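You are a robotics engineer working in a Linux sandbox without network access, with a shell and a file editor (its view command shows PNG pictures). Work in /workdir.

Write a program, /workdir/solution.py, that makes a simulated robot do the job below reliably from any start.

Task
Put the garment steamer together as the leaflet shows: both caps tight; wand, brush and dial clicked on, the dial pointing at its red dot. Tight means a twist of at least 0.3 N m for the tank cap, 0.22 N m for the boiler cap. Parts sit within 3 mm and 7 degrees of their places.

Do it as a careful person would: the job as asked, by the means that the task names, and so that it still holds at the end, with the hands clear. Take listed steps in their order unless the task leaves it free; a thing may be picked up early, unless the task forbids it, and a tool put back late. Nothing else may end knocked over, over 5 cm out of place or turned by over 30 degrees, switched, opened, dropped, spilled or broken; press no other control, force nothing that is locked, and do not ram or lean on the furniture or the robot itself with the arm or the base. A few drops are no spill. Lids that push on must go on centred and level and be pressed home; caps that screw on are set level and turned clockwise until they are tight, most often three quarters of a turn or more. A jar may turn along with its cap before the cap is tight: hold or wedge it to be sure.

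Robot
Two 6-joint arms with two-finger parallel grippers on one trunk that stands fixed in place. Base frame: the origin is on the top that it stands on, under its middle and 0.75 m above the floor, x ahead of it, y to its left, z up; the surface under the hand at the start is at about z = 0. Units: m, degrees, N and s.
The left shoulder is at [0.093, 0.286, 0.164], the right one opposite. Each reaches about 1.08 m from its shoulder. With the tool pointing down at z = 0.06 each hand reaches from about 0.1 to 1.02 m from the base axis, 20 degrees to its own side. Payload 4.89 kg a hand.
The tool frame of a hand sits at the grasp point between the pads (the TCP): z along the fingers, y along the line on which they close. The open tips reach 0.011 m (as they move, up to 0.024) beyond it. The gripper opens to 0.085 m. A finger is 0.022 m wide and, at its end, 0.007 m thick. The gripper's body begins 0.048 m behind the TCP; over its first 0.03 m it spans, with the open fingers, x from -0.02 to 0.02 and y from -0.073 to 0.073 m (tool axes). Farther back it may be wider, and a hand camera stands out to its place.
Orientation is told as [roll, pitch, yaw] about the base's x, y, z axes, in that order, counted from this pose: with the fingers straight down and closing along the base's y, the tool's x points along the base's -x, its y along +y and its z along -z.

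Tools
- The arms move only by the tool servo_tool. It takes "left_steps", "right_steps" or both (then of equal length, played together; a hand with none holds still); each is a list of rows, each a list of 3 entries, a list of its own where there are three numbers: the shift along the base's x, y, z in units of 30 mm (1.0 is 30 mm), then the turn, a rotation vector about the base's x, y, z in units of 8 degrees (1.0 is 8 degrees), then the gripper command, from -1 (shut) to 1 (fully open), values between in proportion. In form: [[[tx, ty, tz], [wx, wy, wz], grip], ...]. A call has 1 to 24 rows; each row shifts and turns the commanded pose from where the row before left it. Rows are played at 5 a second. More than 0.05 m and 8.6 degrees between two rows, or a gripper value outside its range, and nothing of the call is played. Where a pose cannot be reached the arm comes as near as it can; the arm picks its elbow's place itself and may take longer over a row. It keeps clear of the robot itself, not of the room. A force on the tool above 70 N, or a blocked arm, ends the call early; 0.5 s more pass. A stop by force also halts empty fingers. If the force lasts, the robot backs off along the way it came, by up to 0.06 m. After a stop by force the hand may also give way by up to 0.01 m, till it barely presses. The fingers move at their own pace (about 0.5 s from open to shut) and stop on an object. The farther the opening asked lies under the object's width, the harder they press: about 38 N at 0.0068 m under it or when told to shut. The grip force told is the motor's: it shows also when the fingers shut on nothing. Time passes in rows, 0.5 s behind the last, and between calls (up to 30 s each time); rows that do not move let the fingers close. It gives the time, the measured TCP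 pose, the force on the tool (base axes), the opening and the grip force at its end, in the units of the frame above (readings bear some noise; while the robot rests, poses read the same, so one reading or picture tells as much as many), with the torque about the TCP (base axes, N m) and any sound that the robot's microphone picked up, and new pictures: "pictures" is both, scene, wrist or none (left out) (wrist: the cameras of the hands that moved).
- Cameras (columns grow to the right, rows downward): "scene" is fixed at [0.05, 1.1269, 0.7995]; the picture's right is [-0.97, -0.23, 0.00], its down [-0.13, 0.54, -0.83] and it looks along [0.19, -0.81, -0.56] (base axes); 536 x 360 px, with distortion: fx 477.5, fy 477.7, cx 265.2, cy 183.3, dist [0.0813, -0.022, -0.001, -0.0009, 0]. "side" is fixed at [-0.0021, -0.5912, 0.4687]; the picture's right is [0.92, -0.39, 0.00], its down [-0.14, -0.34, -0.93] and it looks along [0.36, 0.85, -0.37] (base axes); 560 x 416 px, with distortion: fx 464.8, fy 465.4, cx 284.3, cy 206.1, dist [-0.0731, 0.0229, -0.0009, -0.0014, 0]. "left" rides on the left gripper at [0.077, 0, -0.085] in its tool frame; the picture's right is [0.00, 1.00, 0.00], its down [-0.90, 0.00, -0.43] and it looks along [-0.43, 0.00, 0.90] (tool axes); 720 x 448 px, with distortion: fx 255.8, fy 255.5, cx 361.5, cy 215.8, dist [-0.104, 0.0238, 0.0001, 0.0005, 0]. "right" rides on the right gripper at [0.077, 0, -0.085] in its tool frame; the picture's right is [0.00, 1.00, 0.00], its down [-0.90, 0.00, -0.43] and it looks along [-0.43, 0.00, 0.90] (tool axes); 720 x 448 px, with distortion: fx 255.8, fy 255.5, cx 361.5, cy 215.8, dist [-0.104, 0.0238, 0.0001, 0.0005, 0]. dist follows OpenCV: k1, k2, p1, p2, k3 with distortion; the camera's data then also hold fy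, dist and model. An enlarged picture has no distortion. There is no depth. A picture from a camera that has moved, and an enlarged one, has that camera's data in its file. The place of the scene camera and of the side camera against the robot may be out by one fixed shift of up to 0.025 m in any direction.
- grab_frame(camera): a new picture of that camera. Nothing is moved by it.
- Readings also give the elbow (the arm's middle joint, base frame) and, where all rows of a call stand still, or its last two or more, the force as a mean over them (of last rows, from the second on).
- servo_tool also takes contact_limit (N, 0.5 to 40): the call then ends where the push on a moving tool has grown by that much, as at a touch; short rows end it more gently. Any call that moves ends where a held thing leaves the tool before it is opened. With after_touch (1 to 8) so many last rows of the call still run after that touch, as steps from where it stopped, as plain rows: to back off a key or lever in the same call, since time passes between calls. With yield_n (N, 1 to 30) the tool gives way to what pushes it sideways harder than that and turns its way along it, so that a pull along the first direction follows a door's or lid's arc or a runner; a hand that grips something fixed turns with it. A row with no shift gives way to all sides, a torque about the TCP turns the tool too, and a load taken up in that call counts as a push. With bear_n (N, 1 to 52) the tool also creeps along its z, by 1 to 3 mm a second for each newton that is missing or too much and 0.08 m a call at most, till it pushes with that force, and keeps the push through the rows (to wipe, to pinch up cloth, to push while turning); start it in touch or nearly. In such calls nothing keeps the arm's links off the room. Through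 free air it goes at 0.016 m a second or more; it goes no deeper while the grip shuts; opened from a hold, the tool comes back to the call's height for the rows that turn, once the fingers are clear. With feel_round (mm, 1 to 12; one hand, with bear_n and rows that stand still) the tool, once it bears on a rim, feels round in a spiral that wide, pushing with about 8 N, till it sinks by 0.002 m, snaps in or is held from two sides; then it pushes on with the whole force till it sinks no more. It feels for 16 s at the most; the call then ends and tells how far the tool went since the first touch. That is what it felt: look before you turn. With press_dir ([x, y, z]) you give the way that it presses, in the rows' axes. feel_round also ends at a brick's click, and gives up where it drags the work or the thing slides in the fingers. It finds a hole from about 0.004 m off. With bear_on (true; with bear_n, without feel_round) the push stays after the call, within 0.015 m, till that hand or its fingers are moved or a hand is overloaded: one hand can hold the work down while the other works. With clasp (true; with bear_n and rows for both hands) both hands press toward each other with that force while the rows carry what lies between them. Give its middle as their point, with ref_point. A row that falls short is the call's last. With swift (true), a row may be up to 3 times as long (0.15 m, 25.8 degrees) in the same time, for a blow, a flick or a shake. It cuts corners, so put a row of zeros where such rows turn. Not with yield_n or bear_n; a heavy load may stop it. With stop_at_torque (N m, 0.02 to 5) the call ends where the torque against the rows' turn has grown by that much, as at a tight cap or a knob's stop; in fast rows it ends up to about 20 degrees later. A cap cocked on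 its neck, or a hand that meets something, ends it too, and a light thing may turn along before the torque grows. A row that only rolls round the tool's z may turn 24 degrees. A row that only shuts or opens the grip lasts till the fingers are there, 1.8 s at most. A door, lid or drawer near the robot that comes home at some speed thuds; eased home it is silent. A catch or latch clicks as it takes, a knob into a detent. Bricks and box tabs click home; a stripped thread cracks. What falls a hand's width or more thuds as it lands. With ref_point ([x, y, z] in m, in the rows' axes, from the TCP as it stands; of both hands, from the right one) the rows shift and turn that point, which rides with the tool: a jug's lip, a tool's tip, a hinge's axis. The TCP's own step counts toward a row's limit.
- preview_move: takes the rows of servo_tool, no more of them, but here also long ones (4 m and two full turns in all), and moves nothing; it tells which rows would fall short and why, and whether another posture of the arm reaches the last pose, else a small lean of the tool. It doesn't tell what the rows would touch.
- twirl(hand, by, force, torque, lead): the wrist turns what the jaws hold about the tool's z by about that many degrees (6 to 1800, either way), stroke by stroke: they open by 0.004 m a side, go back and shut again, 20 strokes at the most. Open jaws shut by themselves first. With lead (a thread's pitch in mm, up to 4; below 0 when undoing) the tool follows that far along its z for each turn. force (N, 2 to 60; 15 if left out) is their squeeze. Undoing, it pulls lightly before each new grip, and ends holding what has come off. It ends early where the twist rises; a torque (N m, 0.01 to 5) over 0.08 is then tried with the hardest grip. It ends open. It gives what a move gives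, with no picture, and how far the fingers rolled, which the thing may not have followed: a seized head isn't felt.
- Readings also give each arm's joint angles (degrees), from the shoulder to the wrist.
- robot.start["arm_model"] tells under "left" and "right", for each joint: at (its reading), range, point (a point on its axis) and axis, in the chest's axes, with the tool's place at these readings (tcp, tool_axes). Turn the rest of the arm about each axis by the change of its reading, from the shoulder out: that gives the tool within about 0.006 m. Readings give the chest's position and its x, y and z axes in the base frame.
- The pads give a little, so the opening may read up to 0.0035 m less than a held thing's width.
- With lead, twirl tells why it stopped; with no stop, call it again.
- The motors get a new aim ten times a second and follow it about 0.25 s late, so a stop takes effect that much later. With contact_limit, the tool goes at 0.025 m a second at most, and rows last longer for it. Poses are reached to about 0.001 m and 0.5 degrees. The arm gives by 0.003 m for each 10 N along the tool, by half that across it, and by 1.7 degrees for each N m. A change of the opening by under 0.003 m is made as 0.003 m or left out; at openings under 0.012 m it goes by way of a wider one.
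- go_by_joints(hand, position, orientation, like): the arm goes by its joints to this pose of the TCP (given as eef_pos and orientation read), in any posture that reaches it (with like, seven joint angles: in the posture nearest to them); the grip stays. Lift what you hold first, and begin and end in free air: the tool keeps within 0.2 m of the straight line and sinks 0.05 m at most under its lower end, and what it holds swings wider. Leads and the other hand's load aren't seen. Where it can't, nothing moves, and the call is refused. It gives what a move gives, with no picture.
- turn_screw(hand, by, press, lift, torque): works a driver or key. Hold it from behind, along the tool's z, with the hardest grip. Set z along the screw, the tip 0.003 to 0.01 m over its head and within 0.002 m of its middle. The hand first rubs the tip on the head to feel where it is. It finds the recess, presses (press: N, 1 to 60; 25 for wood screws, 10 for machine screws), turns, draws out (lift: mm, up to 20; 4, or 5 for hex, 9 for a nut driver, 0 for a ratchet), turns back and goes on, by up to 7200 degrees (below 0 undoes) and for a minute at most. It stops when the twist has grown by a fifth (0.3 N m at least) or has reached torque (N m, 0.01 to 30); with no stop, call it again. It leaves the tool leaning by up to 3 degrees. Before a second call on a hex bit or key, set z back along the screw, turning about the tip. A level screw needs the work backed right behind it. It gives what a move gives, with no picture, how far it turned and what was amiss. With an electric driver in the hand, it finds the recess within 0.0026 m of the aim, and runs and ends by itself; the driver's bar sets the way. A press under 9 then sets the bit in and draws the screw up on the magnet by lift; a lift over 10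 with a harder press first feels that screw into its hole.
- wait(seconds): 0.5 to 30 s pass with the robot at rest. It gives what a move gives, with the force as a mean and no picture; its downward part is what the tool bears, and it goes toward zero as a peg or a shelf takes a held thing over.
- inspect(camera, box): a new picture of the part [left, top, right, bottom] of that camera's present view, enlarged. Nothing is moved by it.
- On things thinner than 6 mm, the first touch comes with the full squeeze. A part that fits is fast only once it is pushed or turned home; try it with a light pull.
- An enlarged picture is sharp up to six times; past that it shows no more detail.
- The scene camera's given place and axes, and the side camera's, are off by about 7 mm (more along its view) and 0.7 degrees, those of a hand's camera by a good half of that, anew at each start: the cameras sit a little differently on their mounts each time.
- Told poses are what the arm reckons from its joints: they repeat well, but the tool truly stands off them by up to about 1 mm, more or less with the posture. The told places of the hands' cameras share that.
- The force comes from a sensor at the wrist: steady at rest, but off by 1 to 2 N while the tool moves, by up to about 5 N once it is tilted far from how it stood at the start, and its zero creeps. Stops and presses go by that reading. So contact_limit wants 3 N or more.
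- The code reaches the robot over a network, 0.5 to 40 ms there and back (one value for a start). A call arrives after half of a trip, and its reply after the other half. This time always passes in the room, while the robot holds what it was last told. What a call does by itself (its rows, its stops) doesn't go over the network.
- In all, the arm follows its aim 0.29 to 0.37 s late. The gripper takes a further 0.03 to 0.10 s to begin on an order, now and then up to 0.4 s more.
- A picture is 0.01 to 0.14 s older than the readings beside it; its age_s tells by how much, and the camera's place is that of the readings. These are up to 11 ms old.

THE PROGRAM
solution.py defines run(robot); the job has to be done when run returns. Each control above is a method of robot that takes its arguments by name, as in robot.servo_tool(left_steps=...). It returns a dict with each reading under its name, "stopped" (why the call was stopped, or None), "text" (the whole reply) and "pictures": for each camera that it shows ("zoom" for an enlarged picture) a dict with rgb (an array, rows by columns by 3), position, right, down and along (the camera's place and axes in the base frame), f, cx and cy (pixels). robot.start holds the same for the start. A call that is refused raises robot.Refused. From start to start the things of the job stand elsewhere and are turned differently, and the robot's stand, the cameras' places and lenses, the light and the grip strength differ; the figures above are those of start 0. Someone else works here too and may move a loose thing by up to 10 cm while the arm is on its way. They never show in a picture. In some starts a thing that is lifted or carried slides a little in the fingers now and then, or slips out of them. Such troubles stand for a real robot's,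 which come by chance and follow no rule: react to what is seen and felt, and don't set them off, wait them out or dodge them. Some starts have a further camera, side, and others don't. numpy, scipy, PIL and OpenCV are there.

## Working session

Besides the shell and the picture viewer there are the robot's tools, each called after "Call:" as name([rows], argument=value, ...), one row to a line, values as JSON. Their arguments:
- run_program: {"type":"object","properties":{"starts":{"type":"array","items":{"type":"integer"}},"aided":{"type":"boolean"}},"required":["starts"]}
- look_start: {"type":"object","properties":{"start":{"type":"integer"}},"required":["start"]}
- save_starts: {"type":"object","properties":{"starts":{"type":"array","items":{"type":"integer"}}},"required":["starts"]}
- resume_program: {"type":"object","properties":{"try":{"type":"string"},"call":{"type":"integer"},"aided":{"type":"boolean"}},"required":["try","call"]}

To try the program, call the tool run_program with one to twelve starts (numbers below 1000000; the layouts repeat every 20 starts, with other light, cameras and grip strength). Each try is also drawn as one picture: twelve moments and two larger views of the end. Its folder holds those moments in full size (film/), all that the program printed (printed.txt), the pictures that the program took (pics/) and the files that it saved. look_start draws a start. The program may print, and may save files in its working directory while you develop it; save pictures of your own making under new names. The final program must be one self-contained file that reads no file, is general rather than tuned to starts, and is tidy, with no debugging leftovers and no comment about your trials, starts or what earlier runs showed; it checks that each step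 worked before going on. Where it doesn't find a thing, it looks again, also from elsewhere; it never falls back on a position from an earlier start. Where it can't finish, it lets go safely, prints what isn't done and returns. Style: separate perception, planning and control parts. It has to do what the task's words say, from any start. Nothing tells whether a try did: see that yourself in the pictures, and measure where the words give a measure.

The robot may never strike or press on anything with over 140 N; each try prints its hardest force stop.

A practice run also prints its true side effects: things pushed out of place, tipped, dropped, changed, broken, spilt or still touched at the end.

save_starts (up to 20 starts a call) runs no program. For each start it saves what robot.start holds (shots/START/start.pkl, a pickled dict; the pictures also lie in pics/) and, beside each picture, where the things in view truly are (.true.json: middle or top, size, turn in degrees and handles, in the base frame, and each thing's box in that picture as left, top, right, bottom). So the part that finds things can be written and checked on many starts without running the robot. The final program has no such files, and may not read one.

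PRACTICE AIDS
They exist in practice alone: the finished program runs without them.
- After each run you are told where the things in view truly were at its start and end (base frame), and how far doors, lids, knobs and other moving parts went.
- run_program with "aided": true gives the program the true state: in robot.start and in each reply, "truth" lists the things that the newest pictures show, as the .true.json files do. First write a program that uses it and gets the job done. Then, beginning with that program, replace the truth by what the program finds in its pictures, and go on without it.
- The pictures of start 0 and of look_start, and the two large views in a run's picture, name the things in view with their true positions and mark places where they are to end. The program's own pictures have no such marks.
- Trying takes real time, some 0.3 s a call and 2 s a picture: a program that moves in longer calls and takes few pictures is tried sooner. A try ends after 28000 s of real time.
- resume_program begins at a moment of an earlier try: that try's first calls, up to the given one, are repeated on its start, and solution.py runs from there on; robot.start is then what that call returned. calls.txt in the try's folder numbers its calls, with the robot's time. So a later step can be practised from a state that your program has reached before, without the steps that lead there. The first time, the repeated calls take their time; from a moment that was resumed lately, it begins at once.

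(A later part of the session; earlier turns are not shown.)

```bash
cd /workdir/work; cat src/e_control.py src/f_job.py; cat dbg.py; cat exp_head.py
```

```text
# ------------------------------------------------------------------------------------------------
# Control
# ------------------------------------------------------------------------------------------------

class Arm:
    """One arm: its `pose` as measured, and its `aim`, from which the rows of a move are counted."""

    def __init__(self, robot, side):
        self.robot, self.side = robot, side
        self.wrist = Wrist(robot.start, side)
        self.opening, self.clicked = FULL_GAP, False
        self._read(robot.start)

    def _read(self, reply):
        self.pose = shift(*reply[f"{self.side}_eef_pos"])
        self.pose[:3, :3] = Rotation.from_euler("xyz", reply[f"{self.side}_orientation"], degrees=True).as_matrix()
        self.pose = self.aim = self.pose @ DOWN
        self.gap = reply[f"{self.side}_finger_gap"]
        self.stopped, self.text = reply["stopped"], reply["text"]
        self.clicked |= any(line.startswith("heard") and ("snap" in line or "click" in line)
                            for line in self.text.splitlines())

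    def _call(self, control, **arguments):
        try:
            self._read(control(**arguments))
        except self.robot.Refused as refusal:
            raise Trouble(str(refusal)) from refusal

    def _play(self, steps, goal=None, **options):
        """Plays steps, each a shift and a rotation vector, until they end at `goal` or are stopped."""
        grip = float(np.clip(2 * self.opening / FULL_GAP - 1, -1, 1))
        rows = [[(step[:3] / 0.03).tolist(), (step[3:] / 8).tolist(), grip] for step in steps]
        for first in range(0, len(rows), 24):
            self._call(self.robot.servo_tool, **{f"{self.side}_steps": rows[first:first + 24]}, **options)
            if self.stopped:
                return
        if goal is not None:
            self.aim = goal

    def _steps(self, goal, stride, ramp_rows):
        """The fewest steps to the goal that are short enough, with gentle ends."""
        for count in itertools.count(1):
            sizes = np.minimum(np.minimum(np.arange(count) + 1, count - np.arange(count)), ramp_rows)
            poses = [self.aim, *self.wrist.between(self.aim, goal, np.cumsum(sizes) / sizes.sum())]
            steps = np.array([np.r_[(b - a)[:3, 3], Rotation.from_matrix((b @ inv(a))[:3, :3]).as_rotvec(degrees=True)]
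                              for a, b in zip(poses, poses[1:])])
            if np.linalg.norm(steps[:, :3], axis=1).max() <= stride and np.linalg.norm(steps[:, 3:], axis=1).max() < 8.4:
                return steps

    def move(self, goal, stride=45 * MM):
        far = np.linalg.norm((goal - self.aim)[:2, 3]) > 0.02
        self._play(self._steps(goal, stride, 2), goal)
        if self.stopped:
            raise Trouble(self.stopped)
        if np.linalg.norm((goal - self.pose)[:3, 3]) > 15 * MM:
            raise Trouble("the arm fell short of its aim")
        if far:  # The joints' scatter averages out; a lasting offset is taken up by degrees.
            self.aim = self.wrist.between(goal, self.pose, [0.3])[0]

    def lift(self, height, stride=45 * MM):
        self.move(raised(self.aim, height), stride)

    def probe(self, goal, force, stride=4 * MM):
        """Moves until the goal is reached or something pushes back; tells whether something did."""
        self._play(self._steps(goal, stride, 1), goal, contact_limit=force)
        if self.stopped and "as much as was asked" not in self.stopped:
            raise Trouble(self.stopped)
        return bool(self.stopped)

    def feel_in(self, force):
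        self._play([np.zeros(6)] * 2, bear_n=force, feel_round=4, press_dir=[0, 0, -1])

    def set_opening(self, opening):
        if abs(opening - self.opening) > MM:
            self.opening = opening
            self._play([np.zeros(6)], self.aim)

    def start_thread(self, angle):
        """Turns clockwise under a light push."""
        self._play([np.r_[0, 0, 0, 12 * self.pose[:3, 2]]] * int(angle / 12), bear_n=6, stop_at_torque=0.15)

    def tighten(self, twist, pitch):
        """Screws on, stroke by stroke; tells whether the twist was reached."""
        self._call(self.robot.twirl, hand=self.side, by=1200, force=25, torque=twist, lead=pitch)
        self.opening = self.gap
        return "rose to the torque" in self.text


class Camera:
    """The hand camera, and the correction that its told place needs."""

    def __init__(self, robot, arm):
        self.robot, self.arm = robot, arm
        self.wide = View(robot.start["pictures"][arm.side], np.eye(4), None)
        self.on_tool = inv(arm.pose) @ self.wide.pose
        self.mount = np.eye(4)

    def view(self, points, load):
        """An enlarged picture that holds the points, or else all that lies before the fingers."""
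        size = np.array(self.wide.rgb.shape[1::-1])
        low, high = np.array([0.19, 0]) * size, np.array([0.81, 0.62]) * size
        if points is not None:
            self.wide.pose = self.arm.pose @ self.on_tool
            uv = np.clip(self.wide.pixels(points), 0, size)
            low, high = uv.min(0), uv.max(0)
        half = size / 2 * np.clip(((high - low) / size).max(), 1 / 6, 0.8)
        middle = np.clip((low + high) / 2, half, size - half)
        box = [int(v) for v in (*(middle - half), *(middle + half))]
        picture = self.robot.inspect(camera=self.arm.side, box=box)["pictures"]["zoom"]
        held = [(load.part.shape, self.arm.pose @ load.pose)] if load else []
        return View(picture, self.mount, [(gripper(self.arm.gap), self.arm.pose), *held])


# ------------------------------------------------------------------------------------------------
# The job
# ------------------------------------------------------------------------------------------------

# Places of the TCP (x, y, yaw) from which the bench is looked over: first the middle, then further out.
STATIONS = ([(0.3, 0.26, 0), (0.4, 0.26, 0), (0.4, 0.08, 0), (0.3, 0.08, 0), (0.3, -0.1, 0), (0.4, -0.1, 0)],
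            [(0.4, -0.1, 90), (0.2, -0.1, 90), (0.42, 0.08, 180), (0.25, 0.08, 180), (0.2, 0.26, -90), (0.38, 0.26, -90)])
STATION_HEIGHT = 0.28
ATTEMPTS = 3


class Job:
    def __init__(self, robot):
        self.arm, self.idle_arm = Arm(robot, "right"), Arm(robot, "left")
        self.camera = Camera(robot, self.arm)
        self.scene = Scene()
        self.planner = Planner(self.scene, self.arm.wrist)
        self.calibrated = False

    # Getting about and looking

    def make_room(self):
        """Swings the idle arm round to the back, away from the bench."""
        self.arm.move(shift(0.33, 0, 0.3) @ DOWN)
        for pan, reach in ((15, 0.33), (65, 0.33), (115, 0.33), (165, 0.42)):
            self.idle_arm.move(self.idle_arm.wrist.swung(pan, reach, 0.36))

    def go(self, goal):
        for waypoint in self.planner.route(self.arm.aim, goal, self.arm.gap):
            self.arm.move(waypoint, 30 * MM if self.scene.load else 48 * MM)
            self.check_grip()

    def view(self, points=None):
        return self.camera.view(points, self.scene.load)

    def look(self, points, azimuth, back=0.02, height=0.13):
        """A view of the points from above, with the camera `back` from them towards `azimuth`."""
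        top = np.r_[points.mean(0)[:2], points[:, 2].max()]
        self.go(self.planner.vantage(top, azimuth, back, height, self.arm.gap))
        return self.view(points)

    def survey(self, wanted):
        """Looks the bench over and notes where the things are, until the wanted one is among them."""
        views = []
        for stations in STATIONS:
            for x, y, yaw in stations:
                self.go(self.planner.clear_above(shift(x, y, STATION_HEIGHT) @ turn(z=yaw) @ DOWN, self.arm.gap))
                views.append(self.view())
            if wanted is BASE and not self.scene.find_base(views):
                continue
            if not self.calibrated:
                self.calibrate(views)
            self.scene.find_parts(views)
            if wanted in self.scene.poses:
                return
        raise Trouble(f"the {wanted.name} is nowhere to be seen")

    def calibrate(self, views):
        """Learns how the camera sits on the hand, from views of the base from four sides."""
        middle = apply(self.scene.poses[BASE], np.array([0, 0, 0.05]))
        around = []
        for azimuth in (120, 210, 300, 20):
            self.go(self.planner.vantage(middle, azimuth, 0.03, 0.2, self.arm.gap))
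            around.append(self.view())
        mount = self.scene.calibrate(views + around)
        if mount is None:
            raise Trouble("the base did not stay in its place")
        self.camera.mount, self.calibrated = mount, True

    def locate(self, part):
        """Measures a part from above, after a new search if it has moved. Returns the view."""
        for _ in range(3):
            if part not in self.scene.poses:
                self.survey(part)
            T = self.scene.poses[part]
            view = self.look(part.shape.box(T, 10 * MM), heading((T @ self.planner.grasp(part, self.arm.pose))[:, 0]))
            if self.scene.confirm(part, [view]):
                return view
            self.scene.forget(part)
        raise Trouble("it is not where it seemed to be")

    def find_front(self, part, overhead):
        """Tells front from back by the marks, with a look from the side if they face that way."""
        self.scene.face(part, overhead)
        sides = [self.scene.poses[part] @ turn(z=angle) for angle in (0, 180)]
        for T in sorted(sides, key=lambda T: T[0, :3] @ part.marks.normal):
            if part not in self.scene.faced:
                spots = apply(T, np.array(part.marks.spots) * MM)
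                region = np.r_[spots - 0.02, spots + 0.02]
                self.scene.face(part, self.look(region, heading(T[:3, :3] @ part.marks.normal), 0.11, 0.11))
        if part not in self.scene.faced:
            raise Trouble("its front cannot be told from its back")

    # Handling

    def take(self, part, overhead):
        scene, arm = self.scene, self.arm
        grasp = self.planner.grasp(part, arm.pose)
        arm.set_opening(open_gap(part))
        self.go(raised(scene.poses[part] @ grasp, grip_depth(part) + 10 * MM))
        if not scene.confirm(part, [overhead, self.view(part.shape.box(scene.poses[part], 6 * MM))]):
            scene.forget(part)
            raise Trouble("it has moved")
        origin = scene.poses[part]
        if arm.probe(origin @ grasp, 6, 5 * MM):
            raise Trouble("the fingers met something")
        arm.set_opening((part.grip.width - part.grip.squeeze) * MM)
        # The pads centre and square the part; along them it stays as it stood.
        error = inv(arm.pose) @ origin @ grasp
        pitch = Rotation.from_matrix(error[:3, :3]).as_rotvec(degrees=True)[1]
        scene.load = Load(part, shift(error[0, 3], 0, error[2, 3]) @ turn(y=pitch) @ inv(grasp), scene.poses.pop(part))
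        if part.holder:
            scene.holders.setdefault(part, origin)
        self.check_grip()

    def check_grip(self):
        load = self.scene.load
        if load and not load.part.grip.soft and abs(self.arm.gap / MM - load.part.grip.width) > 4:
            raise Trouble("it is not properly in the fingers")

    def insert(self, part):
        """Carries the part over its host, lines it up by sight and lowers it until it rests."""
        scene, arm = self.scene, self.arm
        arm.lift(0.025, 10 * MM)
        for _ in range(3):
            spin = self.planner.spin(arm.pose)
            overhead = self.look(self.site(part), heading((scene.seat(part) @ spin @ inv(scene.load.pose))[:, 0]), 0)
            self.check_load()
            if scene.confirm(part.host, [overhead]):
                break
            self.survey(BASE)

        def above_seat(height):
            return scene.seat(part) @ shift(z=height * MM) @ spin @ inv(scene.load.pose)

        for _ in range(3):
            self.go(above_seat(part.entry + 10))
            self.check_load()
            if not scene.confirm(part.host, [overhead, self.view(self.site(part))]):
                raise Trouble(f"the {part.host.name} is not where it was")
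            for height in (part.entry + 3, -4):
                if arm.probe(above_seat(height), 10 if part.clicks else 5, 3 * MM):
                    break
            if not scene.engaged(part, arm.pose @ scene.load.pose):
                arm.feel_in(12)
            if scene.engaged(part, arm.pose @ scene.load.pose):
                return
            arm.move(raised(arm.aim, max(above_seat(part.entry + 10)[2, 3] - arm.aim[2, 3], 0)), 3 * MM)
        raise Trouble("it does not go on")

    def site(self, part):
        """Points round the place where a part meets its host."""
        reach = part.shape.high[:2].max() + 20 * MM
        corners = np.array(list(itertools.product((-reach, reach), (-reach, reach), (part.entry * MM,))))
        return apply(self.scene.seat(part), corners)

    def check_load(self):
        load = self.scene.load
        view = self.view(load.part.shape.box(raised(self.arm.pose, -6 * MM) @ load.pose, 8 * MM))
        if not self.scene.confirm_load(view, self.arm.gap):
            self.scene.load.origin = None
            raise Trouble("it is not seen in the fingers")

    def fasten(self, part, fresh):
        """Screws or clicks the held part home; tells whether that was felt or heard."""
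        arm = self.arm
        if part.twist:
            if fresh:
                arm.start_thread(min(300, Wrist.RANGE - arm.wrist.roll(arm.pose)))
            return arm.tighten(part.twist + 0.15, part.pitch)
        for force in (16, 22, 28) if part.clicks else ():
            if not arm.clicked:
                arm.probe(raised(arm.aim, -14 * MM), force, 2 * MM)
        return arm.clicked or not part.clicks

    def release(self, T):
        """Opens the fingers from the part, which is left at T, and draws the hand off upwards."""
        part, self.scene.load = self.scene.load.part, None
        self.scene.poses[part] = T
        self.arm.set_opening(open_gap(part))
        self.arm.lift(grip_depth(part) + 14 * MM, 15 * MM)

    def let_go(self):
        """Frees the hand after trouble: what it still holds is put back where it was."""
        load, arm = self.scene.load, self.arm
        if load and load.origin is not None and arm.gap > arm.opening + 3 * MM:
            self.go(raised(load.origin @ inv(load.pose), 0.03))
            arm.probe(raised(load.origin @ inv(load.pose), -3 * MM), 5)
            self.release(arm.pose @ load.pose)
        elif load:
            self.scene.forget(load.part)
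            self.scene.load = None
            arm.set_opening(open_gap(load.part))
        arm.lift(0.04)

    # The steps of the leaflet

    def install(self, part):
        """Fits one part and checks it by sight; raises Trouble if this attempt fails."""
        scene = self.scene
        overhead = self.locate(part)
        if part.marks:
            self.find_front(part, overhead)
        fresh = not scene.engaged(part, scene.poses[part])
        self.take(part, overhead)
        self.arm.clicked = False
        if fresh:
            self.insert(part)
        T = self.arm.pose @ scene.load.pose
        fastened = self.fasten(part, fresh)
        self.release(raised(T, scene.seat(part)[2, 3] - T[2, 3]))
        if not scene.confirm(part, [self.view(part.shape.box(scene.poses[part], 10 * MM))]):
            raise Trouble("it is not seen in its place")
        if not (fastened and scene.seated(part)):
            raise Trouble("it is not home")
        scene.fitted.append(part)

    def persist(self, step, thing):
        for _ in range(ATTEMPTS):
            try:
                return step(thing)
            except Trouble as trouble:
                print(f"{thing.name}: {trouble}")
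                self.let_go()
        raise Trouble(f"gave up on the {thing.name}")

    def run(self):
        self.make_room()
        self.persist(self.survey, BASE)
        for part in STEPS:
            self.persist(self.install, part)
            print(f"{part.name}: fitted")


def run(robot):
    job = Job(robot)
    try:
        job.run()
    except Trouble as trouble:
        print(f"Stopped: {trouble}")
    job.arm.lift(0.05)
    left = [part.name for part in STEPS if part not in job.scene.fitted]
    print(f"Not done: {', '.join(left)}" if left else "The steamer is put together.")


# ---- practice-only logging ----
import pickle as _pk, time as _time, traceback as _tb
_LOG = open("log.txt", "w", buffering=1)
_S = dict(t=0, truth={}, n=0, calls=0)
_NAME = {'base': 'steamer base', 'dial': 'steam dial', 'filter': 'filter cartridge', 'wand': 'steam wand', 'brush': 'fabric brush'}
def _log(*a): print("%6.1f #%d" % (_S['t'], _S['calls']), *a, file=_LOG)
def _d(T): return '(%.1f %.1f %.1f yaw %.1f tilt %.1f)' % (*(T[:3, 3] * 1e3), heading(T[:, 0]), angle_between(T[:3, 2], UP))
def _true(th):
    t = _S['truth'].get(_NAME.get(th.name, th.name))
    return '' if not t else 'TRUE %s yaw %s tilt %s z %s' % (t['centre'], t['yaw'], t['tilt'], t['foot_top_z'])
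class _Proxy:
    def __init__(s, r): s._r = r; s.start = r.start; s.Refused = r.Refused
    def __getattr__(s, name):
        def call(**kw):
            r = getattr(s._r, name)(**kw); _S['calls'] += 1
            _S['t'] = r.get('t', _S['t'])
            if 'truth' in r and name == 'inspect': _S['truth'] = {t['name']: t for t in r['truth']}
            if name in ('servo_tool', 'twirl') and 'left_steps' not in kw:
                extra = ' | '.join(l[:110] for l in r['text'].split('\n') if l and not l.startswith(('left_', 'right_', 'chest', 't:', 'right joints', 'truth')))
                opt = {k: v for k, v in kw.items() if k != 'right_steps'}
                _log('    .', name[:5], len(kw.get('right_steps', [])), opt or '', np.round(np.array(r['right_eef_pos']) * 1e3, 1).tolist(), r['right_orientation'], 'F', r['right_ft_force'], 'Tz', r['right_wrist_torque'][2], 'gap', round(r['right_finger_gap'] * 1e3, 1), r['right_gripper_force'], extra)
            return r
        return call
def _overlay(name, shape, T, v, others):
    im = v.rgb[:, :, ::-1].copy(); m = EdgeMatch(v, shape, T, others)
    if len(m.points) > 3:
        m.measure(T, 0.35 * MM)
        for u, g in zip(v.pixels(m.world), m.support().max(1)): cv2.circle(im, tuple(np.round(u * 16).astype(int).tolist()), 16, (0, int(255 * g), int(255 * (1 - g))), -1, cv2.LINE_AA, 4)
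    _S['n'] += 1; cv2.imwrite('o%03d_%s.jpg' % (_S['n'], name.replace(' ', '_')), im); return _S['n']
def _slim(v):
    return dict(png=cv2.imencode('.jpg', v.rgb, [1, 97])[1], pose=v.pose, focal=v.focal, centre=v.centre, tool=v.hand[0][1], gap=_S['job'].arm.gap)
def _wrap(cls, name, after):
    f = getattr(cls, name)
    def g(self, *a, **k):
        before = dict(self.poses) if cls is Scene else None
        load = self.load.pose if cls is Scene and self.load else None
        r = f(self, *a, **k); after(self, r, before, load, *a); return r
    setattr(cls, name, g)
def _confirm(s, r, before, load, th, views, *a):
    T = s.poses[th]; n = _overlay(th.name, th.shape, T, views[-1], s.bodies(th))
    _log('confirm', th.name, r, _d(T), [round(float(agreement(th.shape, T, [v], s.bodies(th))), 2) for v in views], 'o%d' % n, _true(th), np.round(s.misfit(th, T), 1).tolist() if th.host in s.poses and s.misfit(th, T)[0] < 10 else '')
def _load(s, r, before, load, view, gap):
    p = s.load.part; tool = view.hand[0][1]; T = tool @ np.diag([1, min(1, gap / (p.grip.width * MM)) if p.grip.soft else 1, 1, 1]) @ s.load.pose
    n = _overlay('held ' + p.name, p.shape, T, bare(view), []); e = s.load.pose @ inv(load)
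    _log('load', p.name, r, 'foot moved', np.round((s.load.pose - load)[:3, 3] * 1e3, 1).tolist(), 'rot', Rotation.from_matrix(e[:3, :3]).as_rotvec(degrees=True).round(1).tolist(), [(round(float(f.score), 2), (1e3 * (inv(tool) @ f.pose - load)[:3, 3]).round(1).tolist(), round(float(Rotation.from_matrix((inv(tool) @ f.pose @ inv(load))[:3, :3]).as_rotvec(degrees=True)[1]), 1)) for f in (_S['m'][-5], best_of(_S['m'][-4:]))], _d(tool @ s.load.pose), 'o%d' % n, _true(p))
def _parts(s, r, before, load, views, *a):
    _S['n'] += 1; _pk.dump(dict(views=[_slim(v) for v in views], poses={t.name: T for t, T in before.items()}, fitted=[t.name for t in s.fitted]), open('survey%03d.pkl' % _S['n'], 'wb'))
    _log('survey', _S['n'], 'missing:', [p.name for p in STEPS if p not in s.poses])
    for p in STEPS:
        if p in s.poses and s.poses[p] is not before.get(p): _log('  found', p.name, _d(s.poses[p]), round(float(s._judge(p, s.poses[p], views)[0]), 2))
_wrap(Scene, 'confirm', _confirm); _wrap(Scene, 'confirm_load', _load); _wrap(Scene, 'find_parts', _parts)
_wrap(Scene, 'calibrate', lambda s, r, *a: _log('calibrate', _d(s.poses[BASE]), None if r is None else ((r[:3, 3] * 1e3).round(1).tolist(), Rotation.from_matrix(r[:3, :3]).as_rotvec(degrees=True).round(2).tolist())))
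_wrap(Scene, 'find_base', lambda s, r, *a: _log('find_base', r, _d(s.poses[BASE]) if r else ''))
_wrap(Scene, 'face', lambda s, r, b, l, p, v: _log('face', p.name, p in s.faced, _d(s.poses[p]), round(float(mark_contrast(p, s.poses[p], v, s.bodies(p))), 2)))
_measure = measure; _S['m'] = []
def measure(*a, **k):
    r = _measure(*a, **k); _S['m'] = _S['m'][-8:] + [r]; return r
_init = Job.__init__
def _job_init(self, robot): _init(self, robot); _S['job'] = self
Job.__init__ = _job_init
_print = print
def print(*a, **k):
    if 'file' in k: return _print(*a, **k)
    _log('>>>', *a)
    if not str(a[0]).endswith(': fitted'): _print('%.0fs #%d' % (_S['t'], _S['calls']), *a)
_run = run
def run(robot):
    try: _run(_Proxy(robot))
    except Exception: _log(_tb.format_exc()); raise

def setup(robot):
    import pickle
    class R:
        start=dict(pickle.load(open('/workdir/shots/18/start.pkl','rb')),**{k:v for k,v in robot.start.items() if k not in('arm_model','pictures')});Refused=robot.Refused
        def __getattr__(s,n):
            def f(**k):
                r=getattr(robot,n)(**k);R.last=r;return r
            return f
    arm=Arm(R(),'right');arm.opening=arm.gap
    def say(t):
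        r=R.last;print(t,(arm.pose[:3,3]*1e3).round(1),r['right_orientation'],round(arm.gap*1e3,1),r['right_gripper_force'],'F',r['right_ft_force'],'T',r['right_wrist_torque'],(r['stopped'] or '')[:70],[l for l in arm.text.split('\n') if l.startswith('heard')])
    def pic(): robot.inspect(camera='right',box=[260,170,460,330])
    return arm,say,pic
```

View /workdir/start0/pics/000_scene.png

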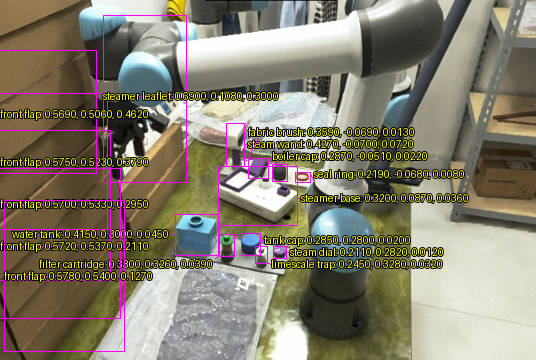

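```bash
cd /workdir; ls; ls tries 2>/dev/null | tail -30; ls work; cat work/lg.sh; cat work/t5.py; cat work/mont.py
```

```text
pics
runs
shots
solution.py
start0
work
basefit.pk
build.sh
cal0.py
clean.py
dbg.py
dims.py
dims2.py
e1.py
e2.py
e3.py
e4.py
e5.py
e6.py
e7.py
e8.py
exp_head.py
geo.py
lay.py
lg.sh
lib0.py
lib1.py
m.png
m0.npy
m2.png
mock.py
mont.py
rect.py
src
t1.py
t2.py
t3.py
t4.py
t5.py
#!/bin/bash
# lg.sh run from to
awk -v a=$2 -v b=$3 '{n=substr($2,2)+0; if(n>=a&&n<=b)print}' /workdir/runs/$1/log.txt | sed -E "s/stopped in row ([0-9]+) \(right hand\): the force on the tool changed.*commanded pose now */TOUCH\1/; s/'contact_limit'/lim/; s/, /,/g; s/ +/ /g" | cut -c1-${4:-250}
import pickle,sys,time
exec(open('/workdir/work/clean.py').read())
sys.path.insert(0,'/workdir/work');import mont
TH={t.name:t for t in(BASE,*STEPS)}
def desc(T): return '(%.1f %.1f %.1f yaw %.1f tilt %.1f)'%(*(T[:3,3]*1e3),heading(T[:,0]),angle_between(T[:3,2],UP))
def overlay(shape,T,v,others=(),k=1.5):
    m=EdgeMatch(v,shape,T,others);im=cv2.resize(v.rgb[:,:,::-1],None,fx=k,fy=k)
    if len(m.points)<3:return im
    m.measure(T,0.35*MM);s=m.support().max(1)
    for u,g in zip(v.pixels(m.world),s): cv2.circle(im,tuple(np.round(((u+.5)*k-.5)*16).astype(int).tolist()),20,(0,int(255*g),int(255*(1-g))),-1,cv2.LINE_AA,4)
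    return im
def mkview(v):
    P=v['pose'];return View(dict(rgb=cv2.imdecode(v['png'],1),f=v['focal'][0],fy=v['focal'][1],cx=v['centre'][0],cy=v['centre'][1],position=P[:3,3],right=P[:3,0],down=P[:3,1],along=P[:3,2]),np.eye(4),[(gripper(v['gap']),v['tool'])])
def load(f):
    d=pickle.load(open(f,'rb'));S=Scene();S.poses={TH[n]:T for n,T in d['poses'].items()};S.fitted=[TH[n] for n in d['fitted']]
    return S,[mkview(v) for v in d['views']]
if __name__=='__main__':
    S,V=load(sys.argv[1]);part=TH[sys.argv[2]];t=time.time()
    P=Planes(V,1.5)
    for c in P.candidates(part,shift(z=3*MM),4):
        sc,T=measure(part.shape,c,V,S.bodies(part),(3,3,3,1,1,3),3);print(desc(c),desc(T),np.round(sc,2),round(time.time()-t,1))
import sys,cv2,numpy as np
def mont(files,cols,out,w=None,labels=None):
    ims=[cv2.imread(f) if isinstance(f,str) else f for f in files]
    if w is None: w=ims[0].shape[1]
    ims=[cv2.resize(i,(w,int(i.shape[0]*w/i.shape[1])),interpolation=cv2.INTER_AREA if i.shape[1]>w else cv2.INTER_CUBIC) for i in ims]
    h=max(i.shape[0] for i in ims)
    rows=(len(ims)+cols-1)//cols
    M=np.zeros((rows*h,cols*w,3),np.uint8)
    for k,i in enumerate(ims):
        i=i.copy()
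        t=labels[k] if labels else (files[k][-28:] if isinstance(files[k],str) else str(k))
        cv2.putText(i,t,(3,14),0,0.45,(0,0,0),3);cv2.putText(i,t,(3,14),0,0.45,(0,255,255),1)
        M[k//cols*h:k//cols*h+i.shape[0],k%cols*w:k%cols*w+w]=i
    cv2.imwrite(out,M)
if __name__=='__main__':
    mont(sys.argv[4:],int(sys.argv[2]),sys.argv[1],int(sys.argv[3]))
```

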